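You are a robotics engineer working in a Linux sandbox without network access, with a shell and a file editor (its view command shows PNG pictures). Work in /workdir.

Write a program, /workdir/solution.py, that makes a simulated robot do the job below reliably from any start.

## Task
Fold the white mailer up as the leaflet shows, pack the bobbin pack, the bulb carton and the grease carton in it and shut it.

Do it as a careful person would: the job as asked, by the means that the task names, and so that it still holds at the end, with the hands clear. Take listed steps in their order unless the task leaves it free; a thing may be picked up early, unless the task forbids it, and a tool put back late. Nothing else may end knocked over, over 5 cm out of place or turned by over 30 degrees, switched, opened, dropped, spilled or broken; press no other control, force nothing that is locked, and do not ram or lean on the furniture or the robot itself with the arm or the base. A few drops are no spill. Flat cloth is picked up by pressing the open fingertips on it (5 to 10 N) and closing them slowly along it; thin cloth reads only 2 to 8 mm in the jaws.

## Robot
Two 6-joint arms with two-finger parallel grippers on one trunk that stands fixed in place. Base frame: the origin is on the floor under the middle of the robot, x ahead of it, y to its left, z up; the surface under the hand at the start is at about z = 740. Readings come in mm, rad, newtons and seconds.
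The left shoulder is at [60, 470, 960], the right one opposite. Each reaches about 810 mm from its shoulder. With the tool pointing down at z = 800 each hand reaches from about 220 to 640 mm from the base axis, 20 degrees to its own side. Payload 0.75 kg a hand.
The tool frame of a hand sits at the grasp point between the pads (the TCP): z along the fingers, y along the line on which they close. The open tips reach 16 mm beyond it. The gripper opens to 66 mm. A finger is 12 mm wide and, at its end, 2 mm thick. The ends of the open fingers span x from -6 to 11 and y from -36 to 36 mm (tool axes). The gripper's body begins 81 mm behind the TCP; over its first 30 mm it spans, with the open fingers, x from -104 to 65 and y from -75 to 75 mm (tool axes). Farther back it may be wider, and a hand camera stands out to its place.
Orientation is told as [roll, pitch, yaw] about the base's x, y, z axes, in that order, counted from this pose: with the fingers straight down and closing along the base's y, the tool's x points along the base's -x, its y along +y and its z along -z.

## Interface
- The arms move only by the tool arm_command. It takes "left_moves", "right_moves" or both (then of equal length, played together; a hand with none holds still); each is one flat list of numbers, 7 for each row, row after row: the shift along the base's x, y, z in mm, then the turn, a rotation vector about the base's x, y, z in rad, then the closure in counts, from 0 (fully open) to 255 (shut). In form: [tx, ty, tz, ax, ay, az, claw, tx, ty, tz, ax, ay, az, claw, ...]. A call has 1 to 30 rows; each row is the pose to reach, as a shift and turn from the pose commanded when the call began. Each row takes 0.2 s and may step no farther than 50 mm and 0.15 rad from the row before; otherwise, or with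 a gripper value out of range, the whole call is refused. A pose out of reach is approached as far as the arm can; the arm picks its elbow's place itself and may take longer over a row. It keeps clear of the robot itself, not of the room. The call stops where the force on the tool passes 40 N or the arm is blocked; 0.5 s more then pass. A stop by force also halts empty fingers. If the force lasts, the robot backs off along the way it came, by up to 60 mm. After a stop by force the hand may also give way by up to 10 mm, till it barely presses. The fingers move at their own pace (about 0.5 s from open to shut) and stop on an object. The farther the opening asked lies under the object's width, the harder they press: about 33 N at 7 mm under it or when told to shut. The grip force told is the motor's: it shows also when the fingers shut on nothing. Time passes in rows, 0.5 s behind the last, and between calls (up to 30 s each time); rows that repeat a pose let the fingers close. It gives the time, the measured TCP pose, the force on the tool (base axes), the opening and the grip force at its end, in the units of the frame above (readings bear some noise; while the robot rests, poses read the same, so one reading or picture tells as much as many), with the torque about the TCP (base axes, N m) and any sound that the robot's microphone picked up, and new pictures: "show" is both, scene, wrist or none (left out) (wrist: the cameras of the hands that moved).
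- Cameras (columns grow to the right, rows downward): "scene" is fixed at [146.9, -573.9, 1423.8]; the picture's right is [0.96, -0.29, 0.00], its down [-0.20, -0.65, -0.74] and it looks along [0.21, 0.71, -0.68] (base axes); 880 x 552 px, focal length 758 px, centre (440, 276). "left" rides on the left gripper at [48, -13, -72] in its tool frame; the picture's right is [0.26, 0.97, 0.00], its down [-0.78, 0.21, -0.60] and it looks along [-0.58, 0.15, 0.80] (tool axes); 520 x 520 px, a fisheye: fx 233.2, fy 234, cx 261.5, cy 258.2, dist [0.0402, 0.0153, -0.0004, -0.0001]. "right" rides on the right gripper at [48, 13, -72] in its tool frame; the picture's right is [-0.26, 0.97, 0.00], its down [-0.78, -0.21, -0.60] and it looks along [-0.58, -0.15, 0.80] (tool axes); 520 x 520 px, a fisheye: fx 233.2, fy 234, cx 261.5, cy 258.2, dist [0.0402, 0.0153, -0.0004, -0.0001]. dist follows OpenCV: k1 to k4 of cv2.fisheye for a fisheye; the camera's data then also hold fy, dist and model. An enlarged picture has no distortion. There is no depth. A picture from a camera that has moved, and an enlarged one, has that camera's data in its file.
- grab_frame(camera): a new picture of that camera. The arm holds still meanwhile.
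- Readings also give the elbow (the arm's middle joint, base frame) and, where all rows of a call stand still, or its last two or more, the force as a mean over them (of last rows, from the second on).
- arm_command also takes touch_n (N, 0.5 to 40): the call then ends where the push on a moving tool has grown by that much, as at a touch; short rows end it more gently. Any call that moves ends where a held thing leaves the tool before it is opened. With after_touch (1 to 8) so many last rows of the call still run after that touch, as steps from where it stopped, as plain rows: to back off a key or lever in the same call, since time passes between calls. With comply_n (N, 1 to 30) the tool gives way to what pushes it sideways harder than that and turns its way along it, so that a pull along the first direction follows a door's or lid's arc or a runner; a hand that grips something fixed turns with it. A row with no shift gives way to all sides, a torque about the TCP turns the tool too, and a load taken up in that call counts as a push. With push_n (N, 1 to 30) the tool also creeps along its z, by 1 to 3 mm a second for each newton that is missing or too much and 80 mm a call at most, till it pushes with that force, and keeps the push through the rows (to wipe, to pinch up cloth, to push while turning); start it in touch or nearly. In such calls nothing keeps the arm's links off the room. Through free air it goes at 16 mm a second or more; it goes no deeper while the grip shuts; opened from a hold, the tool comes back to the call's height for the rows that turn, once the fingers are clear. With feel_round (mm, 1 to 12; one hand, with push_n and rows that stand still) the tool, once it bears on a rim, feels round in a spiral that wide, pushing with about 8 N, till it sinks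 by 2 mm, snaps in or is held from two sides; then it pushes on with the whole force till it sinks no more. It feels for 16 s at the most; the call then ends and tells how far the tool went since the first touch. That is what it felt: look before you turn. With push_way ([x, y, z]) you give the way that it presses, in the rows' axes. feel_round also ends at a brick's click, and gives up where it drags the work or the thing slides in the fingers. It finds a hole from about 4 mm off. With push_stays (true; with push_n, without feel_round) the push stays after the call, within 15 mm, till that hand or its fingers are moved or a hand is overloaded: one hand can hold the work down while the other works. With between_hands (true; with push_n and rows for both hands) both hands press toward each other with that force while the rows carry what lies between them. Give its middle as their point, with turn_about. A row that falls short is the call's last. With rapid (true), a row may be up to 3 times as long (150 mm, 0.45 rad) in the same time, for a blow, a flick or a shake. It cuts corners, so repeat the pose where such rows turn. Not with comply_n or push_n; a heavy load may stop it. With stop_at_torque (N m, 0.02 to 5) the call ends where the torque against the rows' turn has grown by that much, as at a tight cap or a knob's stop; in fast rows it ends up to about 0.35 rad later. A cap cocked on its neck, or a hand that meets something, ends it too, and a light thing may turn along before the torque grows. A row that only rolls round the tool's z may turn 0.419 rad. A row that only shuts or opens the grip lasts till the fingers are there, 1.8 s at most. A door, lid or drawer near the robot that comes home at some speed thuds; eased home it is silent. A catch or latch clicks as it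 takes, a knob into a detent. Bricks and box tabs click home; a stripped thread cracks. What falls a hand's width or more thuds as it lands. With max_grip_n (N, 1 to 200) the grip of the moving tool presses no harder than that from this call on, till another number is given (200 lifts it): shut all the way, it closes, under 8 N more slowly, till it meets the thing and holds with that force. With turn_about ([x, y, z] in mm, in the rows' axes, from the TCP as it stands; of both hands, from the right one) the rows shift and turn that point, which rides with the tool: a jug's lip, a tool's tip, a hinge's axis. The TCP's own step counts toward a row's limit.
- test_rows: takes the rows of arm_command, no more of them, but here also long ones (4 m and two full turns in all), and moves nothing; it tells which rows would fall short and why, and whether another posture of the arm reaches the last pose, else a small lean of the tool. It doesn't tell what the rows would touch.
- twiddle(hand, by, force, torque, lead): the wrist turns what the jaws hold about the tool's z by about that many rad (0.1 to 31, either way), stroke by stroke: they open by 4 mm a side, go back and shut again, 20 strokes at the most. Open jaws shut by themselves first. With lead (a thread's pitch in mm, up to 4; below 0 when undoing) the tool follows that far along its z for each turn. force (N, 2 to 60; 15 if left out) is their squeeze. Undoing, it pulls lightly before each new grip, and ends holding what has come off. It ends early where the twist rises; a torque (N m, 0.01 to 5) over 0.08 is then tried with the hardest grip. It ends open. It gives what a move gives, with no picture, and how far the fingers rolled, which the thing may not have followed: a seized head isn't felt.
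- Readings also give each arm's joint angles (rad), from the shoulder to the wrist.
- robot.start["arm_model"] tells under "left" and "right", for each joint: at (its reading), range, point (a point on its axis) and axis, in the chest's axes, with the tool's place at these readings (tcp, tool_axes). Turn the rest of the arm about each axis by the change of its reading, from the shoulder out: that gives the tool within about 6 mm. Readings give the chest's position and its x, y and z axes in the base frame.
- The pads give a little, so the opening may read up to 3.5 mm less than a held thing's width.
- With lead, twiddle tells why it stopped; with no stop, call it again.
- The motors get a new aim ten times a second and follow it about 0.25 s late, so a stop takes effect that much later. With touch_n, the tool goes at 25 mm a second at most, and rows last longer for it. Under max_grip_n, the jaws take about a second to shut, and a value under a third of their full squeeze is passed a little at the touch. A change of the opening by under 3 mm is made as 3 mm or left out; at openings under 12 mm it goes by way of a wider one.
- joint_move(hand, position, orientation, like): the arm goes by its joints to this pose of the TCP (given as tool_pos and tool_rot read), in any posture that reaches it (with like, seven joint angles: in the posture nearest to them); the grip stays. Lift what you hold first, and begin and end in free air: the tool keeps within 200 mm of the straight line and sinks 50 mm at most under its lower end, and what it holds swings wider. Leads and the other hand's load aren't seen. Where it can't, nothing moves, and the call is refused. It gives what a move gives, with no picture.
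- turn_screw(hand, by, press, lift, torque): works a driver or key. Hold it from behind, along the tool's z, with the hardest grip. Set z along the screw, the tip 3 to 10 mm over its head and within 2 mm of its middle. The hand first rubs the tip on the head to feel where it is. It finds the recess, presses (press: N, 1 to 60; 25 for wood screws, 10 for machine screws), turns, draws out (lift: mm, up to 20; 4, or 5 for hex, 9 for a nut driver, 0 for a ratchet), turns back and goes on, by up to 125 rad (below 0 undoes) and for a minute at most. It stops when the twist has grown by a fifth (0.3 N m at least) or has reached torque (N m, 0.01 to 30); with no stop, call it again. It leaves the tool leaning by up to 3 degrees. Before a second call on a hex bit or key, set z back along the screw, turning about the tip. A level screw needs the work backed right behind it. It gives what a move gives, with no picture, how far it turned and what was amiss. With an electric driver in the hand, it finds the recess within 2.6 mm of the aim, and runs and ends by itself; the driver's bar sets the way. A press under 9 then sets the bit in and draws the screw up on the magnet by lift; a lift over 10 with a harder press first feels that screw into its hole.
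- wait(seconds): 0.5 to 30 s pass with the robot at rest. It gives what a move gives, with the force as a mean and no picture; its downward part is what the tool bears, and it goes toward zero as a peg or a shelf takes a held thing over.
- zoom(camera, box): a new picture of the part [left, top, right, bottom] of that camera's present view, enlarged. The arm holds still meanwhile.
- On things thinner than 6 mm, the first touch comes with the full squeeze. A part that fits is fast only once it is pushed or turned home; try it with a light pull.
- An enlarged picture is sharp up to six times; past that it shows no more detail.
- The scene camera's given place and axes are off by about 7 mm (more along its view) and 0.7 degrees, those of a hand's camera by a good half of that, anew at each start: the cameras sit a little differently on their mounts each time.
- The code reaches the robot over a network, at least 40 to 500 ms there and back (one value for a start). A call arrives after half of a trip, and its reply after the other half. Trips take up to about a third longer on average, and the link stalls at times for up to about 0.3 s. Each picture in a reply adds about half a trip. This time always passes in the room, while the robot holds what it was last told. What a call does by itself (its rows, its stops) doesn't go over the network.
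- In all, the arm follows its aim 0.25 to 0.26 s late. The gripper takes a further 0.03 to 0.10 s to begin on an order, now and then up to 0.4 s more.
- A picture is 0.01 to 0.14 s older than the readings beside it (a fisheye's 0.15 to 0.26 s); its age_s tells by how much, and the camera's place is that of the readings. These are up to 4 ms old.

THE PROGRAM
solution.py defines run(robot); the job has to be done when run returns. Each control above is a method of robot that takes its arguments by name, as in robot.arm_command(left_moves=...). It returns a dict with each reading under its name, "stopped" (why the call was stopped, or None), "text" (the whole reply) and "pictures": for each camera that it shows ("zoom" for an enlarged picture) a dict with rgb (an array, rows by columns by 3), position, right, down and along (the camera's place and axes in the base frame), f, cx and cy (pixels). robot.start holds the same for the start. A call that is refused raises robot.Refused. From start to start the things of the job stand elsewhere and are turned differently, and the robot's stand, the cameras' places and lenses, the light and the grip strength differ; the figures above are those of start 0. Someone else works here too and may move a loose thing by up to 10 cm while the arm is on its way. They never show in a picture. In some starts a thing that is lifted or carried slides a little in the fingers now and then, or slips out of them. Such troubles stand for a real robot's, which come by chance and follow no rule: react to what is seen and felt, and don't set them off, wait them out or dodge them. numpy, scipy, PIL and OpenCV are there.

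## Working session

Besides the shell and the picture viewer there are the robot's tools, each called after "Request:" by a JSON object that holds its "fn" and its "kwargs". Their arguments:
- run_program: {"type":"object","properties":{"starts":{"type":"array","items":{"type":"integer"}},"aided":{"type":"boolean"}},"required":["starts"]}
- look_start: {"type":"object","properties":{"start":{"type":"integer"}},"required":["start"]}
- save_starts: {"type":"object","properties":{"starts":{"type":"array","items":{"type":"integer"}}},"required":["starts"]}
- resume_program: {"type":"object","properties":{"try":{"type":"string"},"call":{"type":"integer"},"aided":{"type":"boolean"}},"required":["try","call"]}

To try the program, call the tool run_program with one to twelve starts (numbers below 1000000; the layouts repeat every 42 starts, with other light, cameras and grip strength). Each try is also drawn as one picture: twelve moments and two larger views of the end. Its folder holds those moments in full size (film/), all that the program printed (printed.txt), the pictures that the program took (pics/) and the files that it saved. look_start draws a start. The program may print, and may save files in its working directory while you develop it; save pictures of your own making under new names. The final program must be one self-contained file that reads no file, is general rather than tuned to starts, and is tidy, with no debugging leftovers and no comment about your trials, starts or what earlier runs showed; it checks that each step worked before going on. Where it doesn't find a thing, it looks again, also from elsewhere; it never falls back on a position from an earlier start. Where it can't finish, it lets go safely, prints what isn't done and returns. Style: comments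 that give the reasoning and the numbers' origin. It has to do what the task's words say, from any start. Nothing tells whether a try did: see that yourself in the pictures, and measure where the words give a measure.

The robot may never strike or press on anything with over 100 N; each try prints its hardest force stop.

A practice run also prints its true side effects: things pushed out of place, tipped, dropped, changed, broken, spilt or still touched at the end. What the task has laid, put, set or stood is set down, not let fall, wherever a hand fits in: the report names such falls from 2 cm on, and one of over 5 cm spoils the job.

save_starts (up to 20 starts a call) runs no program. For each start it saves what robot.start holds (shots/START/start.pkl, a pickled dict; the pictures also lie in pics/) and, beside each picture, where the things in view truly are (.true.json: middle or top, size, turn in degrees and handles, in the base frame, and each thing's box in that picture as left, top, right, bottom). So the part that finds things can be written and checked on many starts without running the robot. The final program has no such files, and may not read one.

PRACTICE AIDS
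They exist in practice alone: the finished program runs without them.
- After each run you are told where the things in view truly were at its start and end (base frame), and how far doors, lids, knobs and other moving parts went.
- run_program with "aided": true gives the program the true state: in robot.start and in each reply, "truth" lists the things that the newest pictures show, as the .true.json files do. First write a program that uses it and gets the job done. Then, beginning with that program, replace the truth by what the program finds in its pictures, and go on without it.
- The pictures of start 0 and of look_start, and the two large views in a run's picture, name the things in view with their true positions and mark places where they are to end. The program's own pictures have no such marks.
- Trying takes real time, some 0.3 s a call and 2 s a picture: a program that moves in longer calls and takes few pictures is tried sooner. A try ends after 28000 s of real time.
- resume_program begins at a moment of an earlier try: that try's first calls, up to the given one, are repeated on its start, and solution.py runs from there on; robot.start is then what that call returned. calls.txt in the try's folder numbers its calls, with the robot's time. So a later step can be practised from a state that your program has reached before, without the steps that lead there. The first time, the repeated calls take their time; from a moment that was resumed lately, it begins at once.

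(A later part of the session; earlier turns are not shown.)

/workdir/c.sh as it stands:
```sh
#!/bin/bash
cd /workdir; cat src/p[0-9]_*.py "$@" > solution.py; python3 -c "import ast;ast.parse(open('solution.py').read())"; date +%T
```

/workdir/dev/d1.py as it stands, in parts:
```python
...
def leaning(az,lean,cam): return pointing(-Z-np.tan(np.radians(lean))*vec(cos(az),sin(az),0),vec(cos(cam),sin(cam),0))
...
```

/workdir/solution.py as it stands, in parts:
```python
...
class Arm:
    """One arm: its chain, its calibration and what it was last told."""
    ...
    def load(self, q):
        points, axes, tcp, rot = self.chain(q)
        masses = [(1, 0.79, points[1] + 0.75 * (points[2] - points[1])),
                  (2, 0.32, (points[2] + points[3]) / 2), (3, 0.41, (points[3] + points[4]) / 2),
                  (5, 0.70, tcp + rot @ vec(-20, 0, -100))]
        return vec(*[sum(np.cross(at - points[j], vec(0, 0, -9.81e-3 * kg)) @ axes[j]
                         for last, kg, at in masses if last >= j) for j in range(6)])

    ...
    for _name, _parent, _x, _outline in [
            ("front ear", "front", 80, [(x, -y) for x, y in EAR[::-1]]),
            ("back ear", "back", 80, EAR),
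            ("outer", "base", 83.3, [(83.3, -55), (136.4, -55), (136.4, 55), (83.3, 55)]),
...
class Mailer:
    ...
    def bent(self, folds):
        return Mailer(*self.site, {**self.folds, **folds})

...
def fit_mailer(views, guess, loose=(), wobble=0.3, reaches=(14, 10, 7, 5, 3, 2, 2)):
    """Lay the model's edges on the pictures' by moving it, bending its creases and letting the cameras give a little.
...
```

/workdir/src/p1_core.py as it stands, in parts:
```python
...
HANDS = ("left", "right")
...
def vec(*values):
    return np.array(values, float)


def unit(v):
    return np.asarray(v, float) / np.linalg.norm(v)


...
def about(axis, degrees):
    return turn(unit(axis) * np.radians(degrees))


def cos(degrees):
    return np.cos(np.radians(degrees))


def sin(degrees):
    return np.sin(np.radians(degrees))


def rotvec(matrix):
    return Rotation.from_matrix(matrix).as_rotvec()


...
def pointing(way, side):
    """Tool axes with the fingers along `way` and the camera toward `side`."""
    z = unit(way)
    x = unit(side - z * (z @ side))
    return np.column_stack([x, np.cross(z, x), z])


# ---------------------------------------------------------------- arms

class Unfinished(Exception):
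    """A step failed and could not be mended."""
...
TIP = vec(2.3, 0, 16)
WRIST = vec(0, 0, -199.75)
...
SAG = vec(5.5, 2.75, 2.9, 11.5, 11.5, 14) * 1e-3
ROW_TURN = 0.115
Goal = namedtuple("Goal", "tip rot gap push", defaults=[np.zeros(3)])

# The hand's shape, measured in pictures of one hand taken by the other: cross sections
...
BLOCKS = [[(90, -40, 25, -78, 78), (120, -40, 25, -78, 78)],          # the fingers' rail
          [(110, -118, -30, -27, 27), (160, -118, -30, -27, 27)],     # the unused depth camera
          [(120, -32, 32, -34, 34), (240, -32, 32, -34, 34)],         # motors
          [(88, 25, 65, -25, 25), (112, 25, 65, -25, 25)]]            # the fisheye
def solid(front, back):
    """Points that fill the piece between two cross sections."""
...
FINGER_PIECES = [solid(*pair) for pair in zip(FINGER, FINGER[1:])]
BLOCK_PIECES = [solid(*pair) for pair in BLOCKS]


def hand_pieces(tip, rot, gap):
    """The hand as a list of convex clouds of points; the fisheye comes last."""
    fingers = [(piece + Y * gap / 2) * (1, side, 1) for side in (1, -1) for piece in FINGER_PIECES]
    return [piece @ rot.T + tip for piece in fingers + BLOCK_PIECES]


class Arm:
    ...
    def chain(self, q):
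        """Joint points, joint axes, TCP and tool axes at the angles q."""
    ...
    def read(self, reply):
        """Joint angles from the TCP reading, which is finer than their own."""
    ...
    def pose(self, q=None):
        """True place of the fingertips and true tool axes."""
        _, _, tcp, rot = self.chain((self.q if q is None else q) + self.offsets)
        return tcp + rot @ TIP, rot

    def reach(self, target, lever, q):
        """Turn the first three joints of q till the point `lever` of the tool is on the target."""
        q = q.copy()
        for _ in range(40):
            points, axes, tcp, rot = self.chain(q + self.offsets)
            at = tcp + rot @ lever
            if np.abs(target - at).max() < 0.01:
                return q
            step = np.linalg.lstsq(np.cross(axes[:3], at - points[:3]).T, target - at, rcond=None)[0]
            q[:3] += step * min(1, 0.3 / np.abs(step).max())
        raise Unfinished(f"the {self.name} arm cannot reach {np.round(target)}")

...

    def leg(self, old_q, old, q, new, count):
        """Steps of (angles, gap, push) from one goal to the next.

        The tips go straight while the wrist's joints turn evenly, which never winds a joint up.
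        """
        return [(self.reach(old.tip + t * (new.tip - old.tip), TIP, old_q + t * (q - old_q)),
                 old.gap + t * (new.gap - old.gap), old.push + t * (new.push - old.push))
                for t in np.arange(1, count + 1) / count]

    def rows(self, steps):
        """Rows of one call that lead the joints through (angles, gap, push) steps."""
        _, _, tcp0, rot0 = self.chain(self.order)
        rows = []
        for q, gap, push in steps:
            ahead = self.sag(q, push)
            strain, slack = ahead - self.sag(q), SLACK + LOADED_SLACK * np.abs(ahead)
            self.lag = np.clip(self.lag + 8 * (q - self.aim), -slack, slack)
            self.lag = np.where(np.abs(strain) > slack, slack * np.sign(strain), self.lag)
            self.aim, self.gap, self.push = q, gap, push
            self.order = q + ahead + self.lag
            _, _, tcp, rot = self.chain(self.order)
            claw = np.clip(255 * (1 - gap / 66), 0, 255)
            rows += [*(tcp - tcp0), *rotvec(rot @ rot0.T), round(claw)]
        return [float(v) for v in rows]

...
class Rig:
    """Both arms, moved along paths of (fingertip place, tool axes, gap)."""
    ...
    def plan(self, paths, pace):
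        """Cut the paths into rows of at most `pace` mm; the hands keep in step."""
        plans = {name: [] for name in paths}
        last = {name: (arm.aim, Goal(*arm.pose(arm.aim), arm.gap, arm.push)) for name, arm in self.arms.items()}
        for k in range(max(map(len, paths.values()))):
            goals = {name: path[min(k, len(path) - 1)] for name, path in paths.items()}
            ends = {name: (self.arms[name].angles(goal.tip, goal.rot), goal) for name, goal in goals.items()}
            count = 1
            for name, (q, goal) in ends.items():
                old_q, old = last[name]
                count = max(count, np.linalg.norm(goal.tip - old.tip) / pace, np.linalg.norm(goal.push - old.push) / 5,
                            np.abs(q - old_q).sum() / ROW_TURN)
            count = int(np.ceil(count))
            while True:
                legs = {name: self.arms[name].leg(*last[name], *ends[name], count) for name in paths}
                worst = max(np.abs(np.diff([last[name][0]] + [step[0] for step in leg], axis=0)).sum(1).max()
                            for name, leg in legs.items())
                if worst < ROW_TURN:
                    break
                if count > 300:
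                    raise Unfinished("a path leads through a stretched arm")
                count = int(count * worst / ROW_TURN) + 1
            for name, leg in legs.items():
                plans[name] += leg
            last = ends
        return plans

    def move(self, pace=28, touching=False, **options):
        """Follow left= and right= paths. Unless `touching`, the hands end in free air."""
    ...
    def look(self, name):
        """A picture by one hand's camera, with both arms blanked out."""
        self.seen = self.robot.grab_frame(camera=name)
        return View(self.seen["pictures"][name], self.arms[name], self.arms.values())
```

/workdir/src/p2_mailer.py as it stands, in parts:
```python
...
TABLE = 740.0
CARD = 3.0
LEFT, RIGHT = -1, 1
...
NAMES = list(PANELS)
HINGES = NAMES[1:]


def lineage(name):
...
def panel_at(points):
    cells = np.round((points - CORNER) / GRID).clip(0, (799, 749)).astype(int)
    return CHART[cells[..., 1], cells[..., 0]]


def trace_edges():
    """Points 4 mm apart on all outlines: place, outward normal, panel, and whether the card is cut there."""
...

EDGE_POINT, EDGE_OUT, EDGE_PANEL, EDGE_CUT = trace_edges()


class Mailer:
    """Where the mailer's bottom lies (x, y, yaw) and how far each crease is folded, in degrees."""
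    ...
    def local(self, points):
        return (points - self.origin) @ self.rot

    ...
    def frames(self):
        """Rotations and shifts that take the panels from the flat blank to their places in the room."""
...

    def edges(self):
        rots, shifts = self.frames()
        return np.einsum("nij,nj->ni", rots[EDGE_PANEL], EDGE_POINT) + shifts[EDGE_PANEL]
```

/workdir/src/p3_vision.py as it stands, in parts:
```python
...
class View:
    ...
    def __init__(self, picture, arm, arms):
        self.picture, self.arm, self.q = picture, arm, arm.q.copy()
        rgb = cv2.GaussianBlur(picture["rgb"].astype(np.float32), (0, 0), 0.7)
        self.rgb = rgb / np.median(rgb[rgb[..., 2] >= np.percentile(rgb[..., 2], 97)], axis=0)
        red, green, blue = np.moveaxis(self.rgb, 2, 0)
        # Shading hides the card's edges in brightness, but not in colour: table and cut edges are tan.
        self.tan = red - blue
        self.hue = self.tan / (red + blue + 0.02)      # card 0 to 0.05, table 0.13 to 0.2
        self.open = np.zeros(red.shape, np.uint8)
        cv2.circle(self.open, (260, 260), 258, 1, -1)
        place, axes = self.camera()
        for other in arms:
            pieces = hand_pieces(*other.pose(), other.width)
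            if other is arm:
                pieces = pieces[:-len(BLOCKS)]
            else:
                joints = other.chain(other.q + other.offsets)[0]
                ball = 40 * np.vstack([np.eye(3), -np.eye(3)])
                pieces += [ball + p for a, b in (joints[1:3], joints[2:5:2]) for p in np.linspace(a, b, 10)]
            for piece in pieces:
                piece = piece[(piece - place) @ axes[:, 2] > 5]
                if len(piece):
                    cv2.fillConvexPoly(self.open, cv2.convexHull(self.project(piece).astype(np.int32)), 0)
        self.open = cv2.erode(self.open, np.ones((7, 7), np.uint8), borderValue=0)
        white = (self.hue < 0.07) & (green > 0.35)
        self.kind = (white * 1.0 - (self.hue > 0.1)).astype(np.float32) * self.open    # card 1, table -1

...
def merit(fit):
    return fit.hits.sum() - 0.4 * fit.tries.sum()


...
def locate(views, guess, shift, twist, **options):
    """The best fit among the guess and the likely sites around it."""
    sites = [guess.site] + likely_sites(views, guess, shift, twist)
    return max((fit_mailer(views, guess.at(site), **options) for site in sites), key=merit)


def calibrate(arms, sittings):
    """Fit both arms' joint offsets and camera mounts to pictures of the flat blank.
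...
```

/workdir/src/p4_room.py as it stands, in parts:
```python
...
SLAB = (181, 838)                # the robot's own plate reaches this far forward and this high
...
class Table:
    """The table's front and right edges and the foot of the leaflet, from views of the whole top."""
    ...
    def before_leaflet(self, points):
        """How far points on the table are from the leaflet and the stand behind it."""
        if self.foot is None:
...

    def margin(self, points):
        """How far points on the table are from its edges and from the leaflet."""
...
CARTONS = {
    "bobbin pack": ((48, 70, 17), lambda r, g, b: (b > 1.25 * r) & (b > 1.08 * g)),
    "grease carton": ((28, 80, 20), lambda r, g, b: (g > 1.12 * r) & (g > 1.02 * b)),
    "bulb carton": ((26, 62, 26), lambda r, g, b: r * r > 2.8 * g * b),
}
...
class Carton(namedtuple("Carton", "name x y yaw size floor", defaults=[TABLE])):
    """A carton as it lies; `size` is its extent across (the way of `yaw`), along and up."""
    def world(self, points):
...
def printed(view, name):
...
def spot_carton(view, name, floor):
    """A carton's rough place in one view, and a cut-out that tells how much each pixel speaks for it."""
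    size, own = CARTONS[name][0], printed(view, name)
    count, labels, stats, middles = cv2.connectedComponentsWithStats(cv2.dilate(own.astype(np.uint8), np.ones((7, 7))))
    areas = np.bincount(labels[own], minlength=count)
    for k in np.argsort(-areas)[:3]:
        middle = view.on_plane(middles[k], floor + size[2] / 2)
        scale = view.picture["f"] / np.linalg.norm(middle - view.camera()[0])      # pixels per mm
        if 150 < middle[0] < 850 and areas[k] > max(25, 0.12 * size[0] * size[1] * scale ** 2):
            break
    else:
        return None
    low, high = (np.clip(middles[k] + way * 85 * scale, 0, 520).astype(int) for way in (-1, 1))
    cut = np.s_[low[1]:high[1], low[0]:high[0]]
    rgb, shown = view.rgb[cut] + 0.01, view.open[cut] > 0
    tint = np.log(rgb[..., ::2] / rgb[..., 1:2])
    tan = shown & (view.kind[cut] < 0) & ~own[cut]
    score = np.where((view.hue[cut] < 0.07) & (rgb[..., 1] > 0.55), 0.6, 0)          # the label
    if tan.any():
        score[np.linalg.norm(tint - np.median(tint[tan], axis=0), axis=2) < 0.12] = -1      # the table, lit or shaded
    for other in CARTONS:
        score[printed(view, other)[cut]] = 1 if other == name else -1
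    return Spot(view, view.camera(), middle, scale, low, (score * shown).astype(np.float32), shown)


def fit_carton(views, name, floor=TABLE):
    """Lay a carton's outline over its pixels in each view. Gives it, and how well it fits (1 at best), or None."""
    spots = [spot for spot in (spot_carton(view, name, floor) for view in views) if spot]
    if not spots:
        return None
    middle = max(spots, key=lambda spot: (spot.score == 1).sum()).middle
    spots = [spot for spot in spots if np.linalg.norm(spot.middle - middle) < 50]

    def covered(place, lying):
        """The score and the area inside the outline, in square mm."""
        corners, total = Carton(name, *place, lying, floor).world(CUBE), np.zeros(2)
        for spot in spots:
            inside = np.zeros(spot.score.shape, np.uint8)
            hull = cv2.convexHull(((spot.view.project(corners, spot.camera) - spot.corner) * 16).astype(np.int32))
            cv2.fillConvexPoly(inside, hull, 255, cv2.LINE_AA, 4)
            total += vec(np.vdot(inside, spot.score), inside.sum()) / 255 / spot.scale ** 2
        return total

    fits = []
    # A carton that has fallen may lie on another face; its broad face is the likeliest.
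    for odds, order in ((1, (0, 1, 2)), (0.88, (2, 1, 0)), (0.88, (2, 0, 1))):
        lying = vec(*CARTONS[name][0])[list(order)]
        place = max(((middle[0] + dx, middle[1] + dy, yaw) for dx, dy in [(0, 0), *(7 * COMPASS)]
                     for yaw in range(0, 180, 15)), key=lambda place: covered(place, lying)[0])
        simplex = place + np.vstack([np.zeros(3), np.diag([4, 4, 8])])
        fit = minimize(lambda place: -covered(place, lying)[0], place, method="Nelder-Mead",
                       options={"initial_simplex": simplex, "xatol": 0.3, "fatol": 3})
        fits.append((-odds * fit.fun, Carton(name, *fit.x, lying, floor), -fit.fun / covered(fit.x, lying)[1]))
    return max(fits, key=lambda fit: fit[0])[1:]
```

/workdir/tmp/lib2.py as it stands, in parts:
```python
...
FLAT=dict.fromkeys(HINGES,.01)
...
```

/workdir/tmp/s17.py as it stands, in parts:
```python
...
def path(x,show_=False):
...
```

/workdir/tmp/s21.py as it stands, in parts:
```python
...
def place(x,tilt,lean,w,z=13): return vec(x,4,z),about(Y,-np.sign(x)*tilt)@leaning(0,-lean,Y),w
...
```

```bash
cd /workdir; ls -la --time-style=+%H:%M dev/*.pkl | awk '{print $6,$7}' | sort | tr '\n' ' '; echo; grep -l "back=-12,gap=0" runs/*/solution.py; f=$(grep -l "back=-12,gap=0" runs/*/solution.py | head -1); sed -n '/^    def hold/,/^    def lift/p' $f; grep -n "def leaning" -A4 $f; grep -n "def folded" -A4 $f; cat $(dirname $f)/printed.txt | head -30; cat runs/031_start39/printed.txt | head -14
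```

```text
00:27 dev/wing.pkl 00:33 dev/backA.pkl 01:05 dev/dragB.pkl 01:09 dev/prefront.pkl 01:35 dev/front.pkl 01:50 dev/earsL.pkl 02:05 dev/earsR.pkl 02:47 dev/earsR2.pkl 02:57 dev/sideR.pkl 03:01 dev/seat.pkl 03:07 dev/let.pkl 03:15 dev/rollL.pkl 03:22 dev/squeeze.pkl 03:25 dev/pack.pkl 03:25 dev/seatL.pkl 03:55 dev/carry.pkl 03:55 dev/wings.pkl 04:05 dev/prefold.pkl 04:10 dev/shut.pkl 04:13 dev/press.pkl 23:02 dev/st39.pkl 
runs/032_start39/solution.py
    def hold(s,h,x,y,lean,F=22,up=70,back=0,gap=66):
        sg=1 if h=='right' else -1; R=leaning(sg*lean,back,-sg*X); p=s.at(h)
        s.go(h,([*p[:2],max(up,p[2])],R,gap),([x,y,up],R,gap),([x,y,12],R,gap))
        s.go(h,([x,y,3],R,gap),([x,y,3],R,gap,-F*Z),pace=4,touching=True)
    def lift(s,w,o,out,r,cam,top=55,F=4.5,lean=9):
459:def leaning(right, back, camera):
460-    """Tool axes of a hand whose body leans by so many degrees, with its camera toward `camera`."""
461-    return pointing(-vec(np.tan(np.radians(right)), np.tan(np.radians(back)), 1), camera)
462-
463-
454:def folded(name, points, folds):
455-    rot, shift = panel_frame(name, folds)
456-    return np.asarray(points, float) @ rot.T + shift
457-
458-
[-0.4 -0.1 21.8]
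  40 [-76.9 130.9  81.4] g 2.2 17.6 [89, 34, 2] [-2. -2.] 
  75 [-79.9  70.9 112.3] g 2.2 17.8 [87, 65, 2] [-2.9 -7.1] 
  96 [-80.6  33.  112.8] g 2.2 18.1 [87, 82, 1] [-3.9 -8.1] 
  free [-71.8  -4.8 139.5] g 40.0 0.1 [52, 42, 1] [-3.8 -9.1] 
== backA call 62 [310. 116.] -86 {'back': 41, 'wingL': 52}
[-0.3 -0.3 21.8]
  80 [-59.8  69.4  45.5] g 0.0 26.1 [52, 74, 0, 0] [ 0.9 -1.1] 
  105 [ 9.7 52.1 47. ] g 0.0 25.2 [52, 96, 0, 0] [-0.1 -1. ] 
  130 [10.3 36.2 41.4] g 0.0 26.0 [51, 118, 0, 0] [-0.1 -1. ] 
  176 [15.2 28.2 25.3] g 0.0 26.0 [51, 140, 0, -6] [ 0.9 -1.1] 
  free [-200.4  127.9  115.1] g 0.0 26.4 [51, 74, 0, -1] [-0.1 -1. ] 
== backB call 75 [310. 116.] -86 {'back': 74, 'topR': 2, 'wingL': 51}
  stair -6 [-0.7 -1.3 -1.3]
  down [-123.2  165.8   -1.3] g 65.9 1.5 [0, 0, 0] [0. 0.] 
  in [-115.6  170.5   -1.5] g 27.2 2.7 [0, 0, 0] [-1.  1.] 
  eased [-115.2  170.9    3.2] g 25.0 3.4 [6, 0, 0] [-1.  1.] 
  top [-93.1 170.9  37.5] g 21.8 1.9 [62, 0, 0] [-1.  1.] 
  off [-123.9  164.8    3.7] g 40.0 0.1 [30, 0, 0] [-1.  1.] 
  90 [-81.1 167.7  18.7] g 40.3 0.7 [72, 0, 0] [-1.  1.] 
  pinch [-73.8 167.7  18.1] g 1.9 33.0 [90, 0, 0] [0. 0.] 
== wing call 50 [321. 116.] -91 {'wingL': 90}
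  40 [-77.  135.5  87. ] g 2.2 11.6 [78, 12, 10] [ -0.7 -15. ] 
  80 [-80.9  67.5 120.6] g 2.6 12.0 [79, 44, 12] [ -3.5 -31.1] 
  112 [-84.8   4.6 101.6] g 2.6 10.3 [86, 69, 26] [ -4.4 -32.1] 
  free [-72.7 -35.2 125.1] g 30.4 0.0 [52, 32, 26] [ -4.4 -32.1] 
== backA call 61 [290. 121.] -82 {'back': 32, 'lid': 26, 'wingL': 52}
```

```bash
cd /workdir; python3 - <<'E'
s=open('src/p4_room.py').read()
s=s.replace('''    for other in CARTONS:
        score[printed(view, other)[cut]] = 1 if other == name else -1
''','''    cv2.fillConvexPoly(score, cv2.convexHull(np.argwhere((own & (labels == k))[cut])[:, ::-1].astype(np.int32)), 0.6)
    for other in CARTONS:
        score[printed(view, other)[cut]] = 1 if other == name else -1
    score = cv2.morphologyEx(score, cv2.MORPH_CLOSE, np.ones((5, 5)))                # print blurs into tan at its rims
''').replace("((1, (0, 1, 2)), (0.88, (2, 1, 0)), (0.88, (2, 0, 1)))","((1, (0, 1, 2)), (0.88, (2, 1, 0)))").replace("may lie on another face; its broad face is the likeliest","may lie on its side; its broad face is the likelier")
open('src/p4_room.py','w').write(s)

s=open('src/p1_core.py').read()
a=s.index("    def leg(self"); b=s.index("    def rows(self")
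s=s[:a]+'''    def leg(self, old_q, old, q, new, count, straight):
        """Steps of (angles, gap, push) from one goal to the next.

        The wrist's joints turn evenly, which never winds one up; with `straight` the others keep the tips on a line.
        """
        steps = []
        for t in np.arange(1, count + 1) / count:
            between = old_q + t * (q - old_q)
            if straight:
                between = self.reach(old.tip + t * (new.tip - old.tip), TIP, between)
            steps.append((between, old.gap + t * (new.gap - old.gap), old.push + t * (new.push - old.push)))
        return steps

    def cut(self, old_q, old, q, new, pace):
        """How many rows a leg needs, and whether it can go straight without stretching the arm."""
        try:
            angles, straight = [step[0] for step in self.leg(old_q, old, q, new, 8, True)], True
            if max(self.span(between) for between in angles) > max(REACH, self.span(old_q) + 5, self.span(q) + 5):
                raise Unfinished("stretched")
        except Unfinished:
            angles, straight = np.linspace(old_q, q, 9)[1:], False
        angles = np.array([old_q, *angles])
        stride = np.linalg.norm(np.diff([self.pose(between)[0] for between in angles], axis=0), axis=1).max()
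        swing = np.abs(np.diff(angles, axis=0)).sum(1).max()
        return max(1, 8 * stride / pace, 8 * swing / ROW_TURN, np.linalg.norm(new.push - old.push) / 5), straight

    def span(self, q):
        """The wrist's distance from the shoulder."""
        points, _, tcp, rot = self.chain(q)
        return np.linalg.norm(tcp + rot @ WRIST - points[1])

'''+s[b:]
a=s.index("            count = 1\n"); b=s.index("            last = ends\n")
s=s[:a]+'''            cuts = {name: self.arms[name].cut(*last[name], *ends[name], pace) for name in paths}
            count = int(np.ceil(max(rows for rows, _ in cuts.values()) - 0.01))
            for name, steps in plans.items():
                steps += self.arms[name].leg(*last[name], *ends[name], count, cuts[name][1])
'''+s[b:]
s=s.replace("ROW_TURN = 0.115\n","ROW_TURN = 0.11\nREACH = 585\n")
s=s.replace('''    def reach(self, target''','''    def links(self, q):
        """Points along the middle of the upper arm and of the forearm, which are about 80 mm thick."""
        joints = self.chain(q + self.offsets)[0]
        return np.vstack([np.linspace(a, b, 10) for a, b in (joints[1:3], joints[2:5:2])])

    def reach(self, target''')
s=s.replace('''def hand_pieces(''','''BALL = 40 * np.vstack([np.eye(3), -np.eye(3)])


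def hand_pieces(''').replace("BLOCK_PIECES = [solid(*pair) for pair in BLOCKS]\n\n\nBALL","BLOCK_PIECES = [solid(*pair) for pair in BLOCKS]\nBALL")
s=s.replace('''# ---------------------------------------------------------------- arms''','''def leaning(azimuth, lean, camera):
    """Tool axes of a hand whose body leans toward one compass direction and has its camera toward another."""
    return pointing(-Z - np.tan(np.radians(lean)) * compass(azimuth), compass(camera))


# ---------------------------------------------------------------- arms''')
s=s.replace('''def rotvec(''','''def compass(degrees):
    return vec(cos(degrees), sin(degrees), 0)


def rotvec(''')
open('src/p1_core.py','w').write(s)

s=open('src/p3_vision.py').read()
a=s.index("                joints = other.chain"); b=s.index("            for piece in pieces:")
s=s[:a]+"                pieces += [BALL + point for point in other.links(other.q)]\n"+s[b:]
open('src/p3_vision.py','w').write(s)

s=open('src/p2_mailer.py').read()
s=s.replace('''    def edges(self):
        rots, shifts = self.frames()
        return np.einsum("nij,nj->ni", rots[EDGE_PANEL], EDGE_POINT) + shifts[EDGE_PANEL]
''','''    def placed(self, points, panels):
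        rots, shifts = self.frames()
        return np.einsum("nij,nj->ni", rots[panels], points) + shifts[panels]

    def outline(self):
        return self.placed(EDGE_POINT[EDGE_CUT], EDGE_PANEL[EDGE_CUT])

    def cloud(self):
        return np.vstack([self.outline(), self.placed(FACE_POINT, panel_at(FACE_POINT[:, :2]))])
''')
s=s.replace('''= trace_edges()
''','''= trace_edges()
FACE_POINT = np.array([(x, y, CARD / 2) for x in range(-196, 197, 7) for y in range(-105, 258, 7)])
FACE_POINT = FACE_POINT[panel_at(FACE_POINT[:, :2]) >= 0]
''')
open('src/p2_mailer.py','w').write(s)
E
cat > src/p5_cell.py <<'E'


# ---------------------------------------------------------------- getting about and looking

def hand_of(side):
    return HANDS[side == RIGHT]


def side_of(hand):
    return RIGHT if hand == "right" else LEFT


class Cell:
    """The robot with all that it knows of the room, and moves that keep clear of it."""

    def __init__(self, robot):
        self.robot, self.rig = robot, Rig(robot)
        self.arms = self.rig.arms
        self.box = self.table = None
        self.cartons, self.sittings = {}, []

    def gauge(self, hand, without=(), load=None):
        """A function of joint angles and gap: the room that is left round that arm, in mm.

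        The need grows from nothing at the fingertips to 14 mm at the hand's body. `load` is a held thing, in tool axes.
        """
        arm, other = self.arms[hand], self.arms[hand_of(-side_of(hand))]
        things = {**self.cartons, "mailer": self.box}
        clouds = [thing.cloud() for name, thing in things.items() if thing and name not in without]
        tree = cKDTree(np.vstack([vec(0, 0, 0), *clouds, *([self.table.board] if self.table else [])]))
        partner = cKDTree(np.vstack(hand_pieces(*other.pose(), other.width) + [BALL + p for p in other.links(other.q)]))

        def room(q, gap):
            tip, rot = arm.pose(q)
            own = np.vstack(hand_pieces(0, np.eye(3), gap) + ([] if load is None else [load]))
            points = np.vstack([own @ rot.T + tip, arm.links(q)[12:]])
            need = np.r_[np.clip(-0.13 * own[:, 2] - 1, 0, 14), [55] * 8]
            slab = points[:, ::2] - SLAB
            free = np.minimum.reduce([tree.query(points, distance_upper_bound=90)[0], points[:, 2] - TABLE + 4,
                                      partner.query(points, distance_upper_bound=110)[0] - 12,
                                      np.linalg.norm(slab.clip(0), axis=1) + slab.max(1).clip(None, 0)])
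            return (free - need).min()
        return room

    def ease(self, hand, goals, room):
        """The least room along some goals; nearness to a stretched arm, a straight wrist or a joint's end counts too."""
        arm, least = self.arms[hand], np.inf
        for goal in goals:
            try:
                q = arm.angles(goal.tip, goal.rot)
            except Unfinished:
                return -np.inf
            joints = min(q[4] - 0.25, (q - arm.limits[:, 0]).min(), (arm.limits[:, 1] - q).min())
            least = min(least, (REACH + 10 - arm.span(q)) / 2, 60 * joints, room(q, goal.gap))
        return least

    def here(self, hand):
        arm = self.arms[hand]
        return Goal(*arm.pose(arm.aim), arm.gap)

    def travel(self, hand, goal, without=(), load=None, pace=28):
        """Take a hand through free air to a goal, by the shortest of some detours that leaves room."""
        arm, room, aside = self.arms[hand], self.gauge(hand, without, load), -side_of(hand) * Y
        ends = [(arm.aim, self.here(hand)), (arm.angles(goal.tip, goal.rot), goal)]
        tight = [room(q, end.gap) for q, end in ends]

        def spare(a, b):
            """Room beyond the 8 mm wanted on the way, or beyond what the ends themselves have."""
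            rows, straight = arm.cut(*a, *b, 12)
            return min(room(q, gap) + 1 - min(8, *(t + 60 * np.abs(q - end[0]).sum() for t, end in zip(tight, ends)))
                       for q, gap, _ in arm.leg(*a, *b, int(rows) + 1, straight))

        def exits(q, end):
            back, found = -end.rot[:, 2], [(0, (q, end))]
            for way in (40 * Z, 100 * Z, 200 * Z, 80 * back, 80 * back + 120 * Z, 120 * aside + 60 * Z,
                        100 * aside - 80 * X + 120 * Z, 150 * aside - 60 * X + 240 * Z):
                moved = end._replace(tip=end.tip + way)
                if self.ease(hand, [moved], room) > 0:
                    found.append((np.linalg.norm(way), (arm.angles(moved.tip, moved.rot), moved)))
            return found

        best, known = (spare(*ends), []), {}
        if best[0] < 0:
            outs, ins = exits(*ends[0]), exits(*ends[1])
            for _, i, k in sorted((a[0] + b[0], i, k) for i, a in enumerate(outs) for k, b in enumerate(ins))[1:]:
                out, into = outs[i][1], ins[k][1]
                for key, leg in (((0, i), (ends[0], out)), ((1, k), (into, ends[1]))):
                    if key not in known:
                        known[key] = spare(*leg)
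                least = min(known[0, i], known[1, k])
                if least > best[0]:
                    best = max(best, (min(least, spare(out, into)), [out[1], into[1]]), key=lambda way: way[0])
                if best[0] >= 0:
                    break
        if best[0] < -9:
            raise Unfinished(f"the {hand} hand has no free way to {np.round(goal.tip)}")
        if not self.rig.move(**{hand: best[1] + [goal]}, pace=pace):
            if load is None:
                raise Unfinished(f"the {hand} hand was stopped on its way: {self.rig.reply['stopped']}")

    def withdraw(self, hand, height=190):
        """Out of the other hand's way, on its own side."""
        side = side_of(hand)
        self.travel(hand, Goal(vec(330, 60 - side * 320, TABLE + height), leaning(-90 * side, 12, 180), 66))

    # Goals below are tuples (tip, axes, gap[, push]) in the mailer's own frame.

    def fly(self, hand, goal, **options):
        self.travel(hand, self.box.goal(*goal), **options)

    def go(self, hand, *goals, **options):
        return self.rig.move(**{hand: [self.box.goal(*goal) for goal in goals]}, **options)

    def settle(self, hand, goal):
        self.rig.settle(**{hand: self.box.goal(*goal)})

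    def at(self, hand):
        return self.box.local(self.arms[hand].pose()[0])

    def axes(self, hand):
        return self.box.rot.T @ self.arms[hand].pose()[1]

    def choose(self, hand, paths, without=(), enough=4):
        """The first of some paths that leaves enough room, else the roomiest."""
        room = self.gauge(hand, without)
        return max(paths, key=lambda path: min(enough, self.ease(hand, [self.box.goal(*g) for g in path], room)))

    def sweep(self, paths, chunk=3, pace=6, most=14):
        """Follow paths against a load, in short pieces; what a soft arm falls short by is added to the next piece."""
        bias = {hand: np.zeros(3) for hand in paths}
        for first in range(0, max(map(len, paths.values())), chunk):
            pieces = {hand: path[first:first + chunk] for hand, path in paths.items()}
            self.rig.move(**{hand: [self.box.goal(g[0] + bias[hand], *g[1:]) for g in piece]
                             for hand, piece in pieces.items()}, pace=pace, touching=True)
            for hand, piece in pieces.items():
                bias[hand] += 0.7 * (piece[-1][0] - self.at(hand))
                bias[hand] *= min(1, most / np.linalg.norm(bias[hand]))

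    def lookout(self, y=(260, -100), leans=(0, 32)):
        """Views of the whole table from high up, first down at its front edge, then ahead at the leaflet."""
        views = []
        for lean in leans:
            for hand, across in zip(HANDS, y):
                self.travel(hand, Goal(vec(300, across, 1050), leaning(180, lean, 180), 0))
            views += [self.rig.look(hand) for hand in HANDS]
        return views

    def viewpoints(self, hand, count):
        """Poses that show the blank with the joints set as differently as can be."""
        arm, room, options = self.arms[hand], self.gauge(hand), []
        target = self.box.world((0, 50, 0))
        if hand == "right":
            target[1] = min(target[1], 130)
        for azimuth, lean in [(0, 0)] + [(a, lean) for lean in (22, 42) for a in range(0, 360, 30)]:
            for camera in range(0, 360, 45):
                rot = leaning(azimuth, lean, camera)
                sight = rot @ unit((-0.3, 0, 1))         # between the camera's axis and the fingers
                for height in (180, 250) if sight[2] < -0.6 else ():
                    goal = Goal(target + sight * height / sight[2] - rot @ (arm.lens[0] - TIP), rot, 66)
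                    if goal.tip[2] > TABLE + 70 and self.ease(hand, [goal], lambda q, gap: room(q, gap) - 30) > 8:
                        options.append((arm.angles(goal.tip, rot), goal))
                        break
        options = [(q, goal) for q, goal in options if abs(q[3]) < 2.2]
        if not options:
            return []
        spread = np.array([q for q, _ in options]) * (3, 3, 3, 1, 2, 0.7)
        picks = [np.linalg.norm(spread - spread.mean(0), axis=1).argmin()]
        while len(picks) < min(count, len(spread)):
            picks.append(np.linalg.norm(spread[:, None] - spread[picks], axis=2).min(1).argmax())
        return [options[k][1] for k in sorted(picks, key=lambda k: spread[k, 5])]

    def sit(self, view, wobble):
        """Add a picture of the flat blank to those that the arms are calibrated by."""
        fit = locate([view], self.box, 36, 6, loose=FLAT, wobble=wobble)
        good = fit.hits.sum() > max(50, 0.6 * fit.tries.sum())
        if good:
            self.sittings[-1][1].extend(fit.matches)
        return good

    def portray(self, count):
        """Picture the flat blank from all sides with both hands, and calibrate the arms anew."""
        for hand in HANDS:
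            self.withdraw(hand_of(-side_of(hand)))
            for goal in self.viewpoints(hand, count):
                self.travel(hand, goal)
                self.sit(self.rig.look(hand), 2)
        self.box, self.blur = calibrate(self.arms, self.sittings)

    def survey(self):
        """Find the blank, calibrate the arms on it, and map the table and the cartons."""
        for across in ((260, -100), (130, -220), (380, 20)):
            views = self.lookout(across)
            fit = max((locate([view], Mailer(380, 190, -90), 180, 180, loose=FLAT, wobble=3) for view in views[:3]), key=merit)
            if merit(fit) > 50:
                break
        else:
            raise Unfinished("the flat mailer is not in sight")
        self.box = Mailer(*fit.mailer.site)
        self.sittings.append((self.box, []))
        for view in views:
            self.sit(view, 3)
        self.box, _ = calibrate(self.arms, self.sittings)
        self.table = Table(views, self.box)
        self.portray(7)
        self.table = Table(views, self.box)
        self.find_cartons(CARTONS, views)

    def find_cartons(self, names, views=()):
        """Find cartons on the table, in the given views or else in new ones from several places."""
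        missing = list(names)
        for across in (None, (230, -120), (100, -240), (380, 20)):
            views = self.lookout(across) if across else views
            for name in list(missing):
                found = fit_carton(views, name)
                if found and found[1] > 0.4:
                    self.cartons[name] = found[0]
                    missing.remove(name)
            if not missing:
                return
        raise Unfinished(f"the {missing[0]} is not in sight")
E
python3 - <<'E'
s=open('/workdir/src/p2_mailer.py').read()
s=s.replace("HINGES = NAMES[1:]\n","HINGES = NAMES[1:]\nFLAT = dict.fromkeys(HINGES, 0.1)        # how far the creases of the unfolded blank may be off\n")
open('/workdir/src/p2_mailer.py','w').write(s)
E
sed -i '/^FLAT=/d' tmp/lib2.py; sed -i 's/\[1:\]$/[1:]/' src/p5_cell.py; ./c.sh
```

```text
04:50:23
```

```bash
cd /workdir/tmp; cat > t9.py <<'E'
from lib2 import *
def conv(p,R,g):
    z=R[:,2]; x=R[:,0]; h=x-z*x[2]/z[2]; r=(*np.round(p).astype(int).tolist(),round(np.degrees(np.arctan2(-z[1],-z[0]))),round(np.degrees(np.arccos(-z[2]))),round(np.degrees(np.arctan2(h[1],h[0]))),round(g))
    assert np.abs(leaning(*r[3:6])-R).max()<.03; return r
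tn=lambda a:np.tan(np.radians(a))
old=lambda r,b,c:pointing(-vec(tn(r),tn(b),1),c)
def hp(az,lean,cam=-1):
    d=compass(az); return pointing(-Z-tn(lean)*d,cam*d)
def S(d,z,lean):
    R=old(-(lean-9)*2,-lean,X); side=R[:,1]*np.sign(R[:,1]@-Y); return vec(35,-54,0)-d*Y+z*Z-side*15,R,30
print([conv(*S(*p)) for p in [(62,8,9),(48,6,9),(37,19,9),(25,30,9),(13,36,10),(1,41,11),(-12,41,12),(-22,37,13),(-30,30,14),(-36,20,14)]])
for T in([(-114,86,10,180,40,150),(-116,73,10,180,40,150),(-117,49,14,195,40,150),(-103,29,18,195,40,150),(-83,21,20,195,50,120),(-68,23,20,195,50,120),(-54,31,19,205,50,120)],[(-114,-82,11,200,40,75),(-114,-68,11,200,40,75),(-112,-43,13,200,40,75),(-101,-28,15,200,40,75),(-85,-21,17,195,40,75),(-70,-22,17,195,40,75),(-55,-30,17,195,40,75)]):
    print([conv(vec(*t[:3]),hp(*t[3:5])@about(Z,t[5]),0) for t in T])
def sidepose(t,side=1):
    x,y,z,gap,lean,fwd,cam=t[:7]; R=pointing(-vec(side*tn(lean),tn(fwd),1),vec(side*cos(cam),sin(cam),0)); o=R[:,1]*np.sign(R[:,1]@X*side)
    return vec(side*x,y,z)+o*gap/2,R,gap
SIDE=[(208,-15,32,0,46,6,0),(175,-15,38,0,46,6,0),(152,-15,52,0,42,6,10),(135,-18,64,0,33,4,35),(110,-20,72,58,22,0,70),(82,-20,70,58,15,-3,90),(66,-20,60,58,14,-6,90),(44,-20,53,45,12,-10,90),(46,-20,42,42,9,-11,90),(52,-20,26,35,4,-11,90),(57,-20,12,30,0,-11,90)]
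print([conv(*sidepose(t)) for t in SIDE]); print(conv(*sidepose((75,-20,12,10,0,-11,90))))
print(conv(vec(-32,-57,39),pointing(-vec(-.7,-.03,1),X),0), conv(vec(45,-15,3),old(30,-12,-X),0))
E
python3 t9.py
```

```text
[(35, -101, 10, -90, 9, 0, 30), (35, -87, 8, -90, 9, 0, 30), (35, -76, 21, -90, 9, 0, 30), (35, -64, 32, -90, 9, 0, 30), (35, -52, 39, -101, 10, 0, 30), (35, -40, 44, -110, 12, 0, 30), (35, -27, 44, -116, 13, 0, 30), (35, -17, 40, -121, 15, 0, 30), (35, -9, 34, -125, 17, 0, 30), (35, -3, 24, -125, 17, 0, 30)]
[(-114, 86, 10, 180, 40, -156, 0), (-116, 73, 10, 180, 40, -156, 0), (-117, 49, 14, -165, 40, -141, 0), (-103, 29, 18, -165, 40, -141, 0), (-83, 21, 20, -165, 50, -117, 0), (-68, 23, 20, -165, 50, -117, 0), (-54, 31, 19, -155, 50, -107, 0)]
[(-114, -82, 11, -160, 40, -51, 0), (-114, -68, 11, -160, 40, -51, 0), (-112, -43, 13, -160, 40, -51, 0), (-101, -28, 15, -160, 40, -51, 0), (-85, -21, 17, -165, 40, -56, 0), (-70, -22, 17, -165, 40, -56, 0), (-55, -30, 17, -165, 40, -56, 0)]
[(208, -15, 32, 6, 46, 0, 0), (175, -15, 38, 6, 46, 0, 0), (152, -15, 52, 7, 42, 10, 0), (135, -18, 64, 6, 33, 35, 0), (135, -29, 62, 0, 22, 70, 58), (110, -20, 62, -11, 15, 90, 58), (94, -20, 53, -23, 15, 90, 58), (66, -20, 48, -40, 15, 90, 45), (67, -20, 39, -51, 14, 90, 42), (69, -20, 25, -70, 12, 90, 35), (72, -20, 12, -90, 11, 90, 30)]
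(80, -20, 12, -90, 11, 90, 10)
(-32, -57, 39, -178, 35, 0, 0) (45, -15, 3, -20, 32, 180, 0)
```

```bash
cd /workdir; cat > src/p6_hands.py <<'E'


# ---------------------------------------------------------------- handling the mailer and the cartons

def posed(row, side=RIGHT):
    """A goal from (x, y, z, azimuth, lean, camera, gap), which are given for the mailer's right side."""
    x, y, z, azimuth, lean, camera, gap = row
    if side == LEFT:
        x, azimuth, camera = -x, 180 - azimuth, 180 - camera
    return vec(x, y, z), leaning(azimuth, lean, camera), gap


def backed(goal, distance):
    """The goal drawn back along its fingers."""
    return goal[0] - distance * goal[1][:, 2], goal[1], goal[2]


def raised(goal, height):
    return goal[0] + height * Z, goal[1], goal[2]


def across(rot, toward):
    """The fingers' closing line, signed to point toward a side."""
    return rot[:, 1] * np.sign(rot[:, 1] @ toward)


def spoke(angle):
    """The way a wall on the back crease points when it is folded so far."""
    return vec(0, cos(angle), sin(angle))


def handle(side, gap=0, push=0, roll=0, up=0):
    """The pinch on the front wall by the hand of `side`; `roll` tips the mailer about that side's bottom edge."""
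    tip, rot, _ = posed((32, -57, 39, -2, 35, 180, 0), side)
    edge, tipped = vec(side * 83, 0, 0), about(Y, side * roll)
    return edge + tipped @ (tip - edge) + up * Z, tipped @ rot, gap, -push * Z


PACKING_LEAN = 17
GRIP = 20


class Hands(Cell):
    """Ways to watch, hold and move the mailer and the cartons."""

    def see(self, *hands, loose=()):
        views = [self.rig.look(hand) for hand in hands]
        self.box = fit_mailer(views, self.box, loose).mailer

    def expect(self, folds):
        self.box = self.box.bent(folds)

    def hold(self, hand, spot, rot, force, favour=None):
        """Press the card down with both open fingertips; the torque tells how the two share the load."""
        spot, arm = vec(*spot, CARD - 1), self.arms[hand]
        self.fly(hand, (spot + 12 * Z, rot, 66))
        self.go(hand, (spot, rot, 66), (spot, rot, 66, -force * Z), pace=4, touching=True, max_grip_n=200)
        axis = unit(np.cross(rot[:, 1], Z))
        sense = 0 if favour is None else np.sign(np.cross(favour, Z) @ axis)
        tilt, step, last = 0, 0.8, 0
        for _ in range(8):
            torque = vec(*self.rig.reply[hand + "_torque"]) @ self.box.rot @ axis
            share = torque / max(arm.force[2], 5) / 0.033
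            step /= 2 if share * last < 0 else 1
            if abs(share) < 0.45 or (step < 0.5 and share * sense > 0) or step < 0.15:
                break
            last, tilt = share, tilt + step * np.sign(share)
            self.go(hand, (spot, about(axis, tilt) @ rot, 66, -force * Z), touching=True)
        return about(axis, tilt) @ rot

    def unhold(self, hand, height=30):
        tip, rot = self.arms[hand].pose()
        self.rig.move(**{hand: [Goal(tip + up * Z, rot, self.arms[hand].gap) for up in (8, height)]}, pace=8)

    def route(self, site):
        """Sites on the way to a site, each drawn back as far as it takes to miss the leaflet."""
        sites = np.linspace(self.box.site, site, 3 + int(np.abs((site - self.box.site) / (25, 25, 8)).max()))
        wanted = min(12, self.table.before_leaflet(self.low_outline(self.box)).min())
        for between in sites[1:-1]:
            while self.table.before_leaflet(self.low_outline(self.box.at(between))).min() < wanted:
                between[0] -= 3
        return sites

    @staticmethod
    def low_outline(mailer):
        points = mailer.outline()
        return points[points[:, 2] < TABLE + 30]

    def drag(self, hand, spot, rots, site, force=20):
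        """Slide the mailer under two fingertips, which grip card (0.65) better than card grips the table (0.4)."""
        arm, room = self.arms[hand], self.gauge(hand, ["mailer"])
        for _ in range(4):
            if np.abs((self.box.site - site) / (7, 10, 4)).max() < 1:
                return
            rot = max(rots, key=lambda rot: min(15, self.ease_along(hand, (vec(*spot, 20), rot, 66), site, room)))
            self.fly(hand, (vec(*spot, 55), rot, 66))
            self.see(hand)
            rot = self.hold(hand, spot, rot, force)
            goal = (self.at(hand) * (1, 1, 0) + (CARD - 1) * Z, rot, 66, -force * Z)
            path = [self.box.at(between).goal(*goal) for between in self.route(site)]
            pulls = [0.4 * force * (b.tip - a.tip) / max(np.linalg.norm(b.tip - a.tip), 5) for a, b in zip(path, path[1:])]
            path = [step._replace(push=step.push + pull) for step, pull in zip(path, pulls[:1] + pulls)]
            self.rig.move(**{hand: path}, pace=8, touching=True)
            last = path[-1]
            for _ in range(4):
                miss = (path[-1].tip - arm.pose()[0]) * (1, 1, 0)
                if np.linalg.norm(miss) < 3:
                    break
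                last = last._replace(tip=last.tip + 0.8 * miss)
                self.rig.move(**{hand: last}, pace=8, touching=True)
            self.box = self.box.at(site)
            self.go(hand, (self.at(hand) * (1, 1, 0) + (CARD - 1) * Z, *goal[1:]), touching=True)
            self.unhold(hand, 50)
            self.see(hand)
        if np.abs((self.box.site - site) / (7, 10, 4)).max() > 2:
            raise Unfinished("the mailer does not slide to where the hands can work on it")

    def ease_along(self, hand, goal, site, room):
        """The room for a hand that rides on the mailer to a site; none if its wrist would have to unwind."""
        goals = [self.box.at(between).goal(*goal) for between in self.route(site)]
        least = self.ease(hand, goals, room)
        if least > -np.inf and np.abs(np.diff([self.arms[hand].angles(*g[:2]) for g in goals], axis=0)).max() > 1:
            return -np.inf
        return least

    def grab(self, side):
        """Pinch the front wall."""
        hand = hand_of(side)
        self.fly(hand, backed(handle(side, 30), 45))
        self.see(hand)
        self.go(hand, backed(handle(side, 30), 45), handle(side, 30), pace=10, max_grip_n=200)
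        self.settle(hand, handle(side, 30))
        self.go(hand, *[handle(side)] * 3, touching=True)
        if not 1 < self.arms[hand].width < 6:
            raise Unfinished("the front wall is not between the fingers")

    def carry(self, side, site, up=4):
        """Move the pinched mailer to a site, just off the table."""
        hand = hand_of(side)
        self.go(hand, handle(side, up=up), pace=8, touching=True)
        self.box = self.box.at(site)
        self.go(hand, handle(side, up=up), pace=10, touching=True)

    def let_go(self, side):
        hand = hand_of(side)
        self.go(hand, handle(side), touching=True)
        self.go(hand, handle(side, 30), handle(side, 30), backed(handle(side, 30), 45), pace=12)

    # A grasp is (lean, end, camera): the hand leans along the carton toward one end, its camera up (1) or down (-1).

    @staticmethod
    def grasp_goal(carton, grasp, gap=0, up=0):
        lean, end, camera = grasp
        way = carton.yaw + 90 * end
        height = carton.floor + max(7, carton.size[2] / 2 - 1) + up
        return Goal(vec(carton.x, carton.y, height), leaning(way, lean, way + 90 + 90 * camera), gap)

    def grasp_ease(self, hand, carton, grasp, room):
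        return self.ease(hand, [self.grasp_goal(carton, grasp, carton.size[0] + 14, up) for up in (0, 25, 70)], room)

    def pick(self, hand, name, grasp):
        """Take a carton up. False if it has moved or did not come along; its place is then looked up anew."""
        carton, arm = self.cartons[name], self.arms[hand]
        self.travel(hand, self.grasp_goal(carton, grasp, 66, 60))
        found = fit_carton([self.rig.look(hand)], name, carton.floor)
        if not found or found[1] < 0.45:
            self.find_cartons([name])
            return False
        twist = (found[0].yaw - carton.yaw + 90) % 180 - 90
        moved = np.hypot(found[0].x - carton.x, found[0].y - carton.y) > 15 or abs(twist) > 15
        turned_over = any(found[0].size != carton.size)
        self.cartons[name] = carton = found[0]._replace(yaw=carton.yaw + twist)
        if moved or turned_over:
            return False
        room = self.gauge(hand, [name])
        gap = max((min(66, carton.size[0] + extra) for extra in (26, 20, 14, 10)),
                  key=lambda gap: min(4, self.ease(hand, [self.grasp_goal(carton, grasp, gap)], room)))
        above, down = (self.grasp_goal(carton, grasp, gap, up) for up in (carton.size[2] / 2 + 10, 0))
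        self.rig.move(**{hand: above}, max_grip_n=GRIP)
        self.rig.settle(within=1.5, **{hand: above})
        self.rig.move(**{hand: down}, pace=8)
        self.rig.move(**{hand: [down._replace(gap=0)] * 5})
        if self.holds(hand, carton):
            self.rig.move(**{hand: self.grasp_goal(carton, grasp, 0, 12)}, pace=6)
        if self.holds(hand, carton):
            return True
        self.rig.move(**{hand: [self.here(hand)._replace(gap=gap)] * 2 + [self.grasp_goal(carton, grasp, gap, 60)]})
        return False

    def holds(self, hand, carton):
        return abs(self.arms[hand].width - carton.size[0] + 1) < 4

    def put(self, hand, name, grasp, approach, goal):
        """Bring the held carton over the goal and set it down there. False if it was lost on the way."""
        carton, arm = self.cartons[name], self.arms[hand]
        held = self.grasp_goal(carton, grasp)
        self.travel(hand, approach, without=[name], load=(carton.cloud() - held.tip) @ held.rot, pace=18)
        way = unit(approach.tip - goal.tip)
        near = goal._replace(tip=goal.tip + 18 * way)
        if self.holds(hand, carton):
            self.rig.move(**{hand: near}, pace=10)
        if self.holds(hand, carton):
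            self.rig.settle(within=1.5, **{hand: near})
            self.rig.move(**{hand: goal}, pace=6)
        arrived = self.holds(hand, carton)
        gap = carton.size[0] + 6
        self.rig.move(**{hand: [self.here(hand)._replace(gap=gap)] * 3 + [approach._replace(gap=gap)]}, pace=12)
        return arrived

    def shift(self, name, free):
        """Move a carton to a place on the table that `free` allows, as near to the hand's shoulder as may be."""
        carton = self.cartons[name]
        places = np.array([(x, y, yaw) for x in range(230, 700, 15) for y in range(-340, 340, 15) for yaw in range(0, 360, 15)], float)
        turns = Rotation.from_euler("z", places[:, 2:], degrees=True).as_matrix()
        rim = np.array([(x, y, 0) for x in (-0.5, 0.5) for y in (-0.5, 0, 0.5)]) * carton.size
        rims = np.einsum("nij,kj->nki", turns, rim) + (places * (1, 1, 0) + TABLE * Z)[:, None]
        others = cKDTree(np.vstack([vec(0, 0, 0), *(c.cloud() for n, c in self.cartons.items() if n != name)]))
        spare = np.minimum.reduce([self.table.margin(rims) - 8, free(rims), others.query(rims)[0] - 24]).min(1)
        places, turns, spare = places[spare > 0], turns[spare > 0], spare[spare > 0]
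        options = []
        for hand in HANDS:
            room, shoulder = self.gauge(hand, [name]), self.arms[hand].points[1]
            for grasp in [(lean, end, camera) for end in (1, -1)
                          for lean, camera in ((PACKING_LEAN, 1), (PACKING_LEAN, -1), (32, -1), (45, -1))]:
                ease = self.grasp_ease(hand, carton, grasp, room)
                if ease < -5:
                    continue
                span, later = (np.linalg.norm(places * (1, 1, 0) + (TABLE + 10 + 216 * cos(lean)) * Z - shoulder
                                              + grasp[1] * 216 * sin(lean) * turns[:, :, 1], axis=1)
                               for lean in (grasp[0], PACKING_LEAN))
                worth = 2 * np.minimum(spare, 15) - 0.3 * (later - 560).clip(0, 100) - 0.02 * later - 0.1 * grasp[0]
                worth += 6 * min(ease, 3) + (4 if hand == "right" else 0) - 1000 * (span > REACH)
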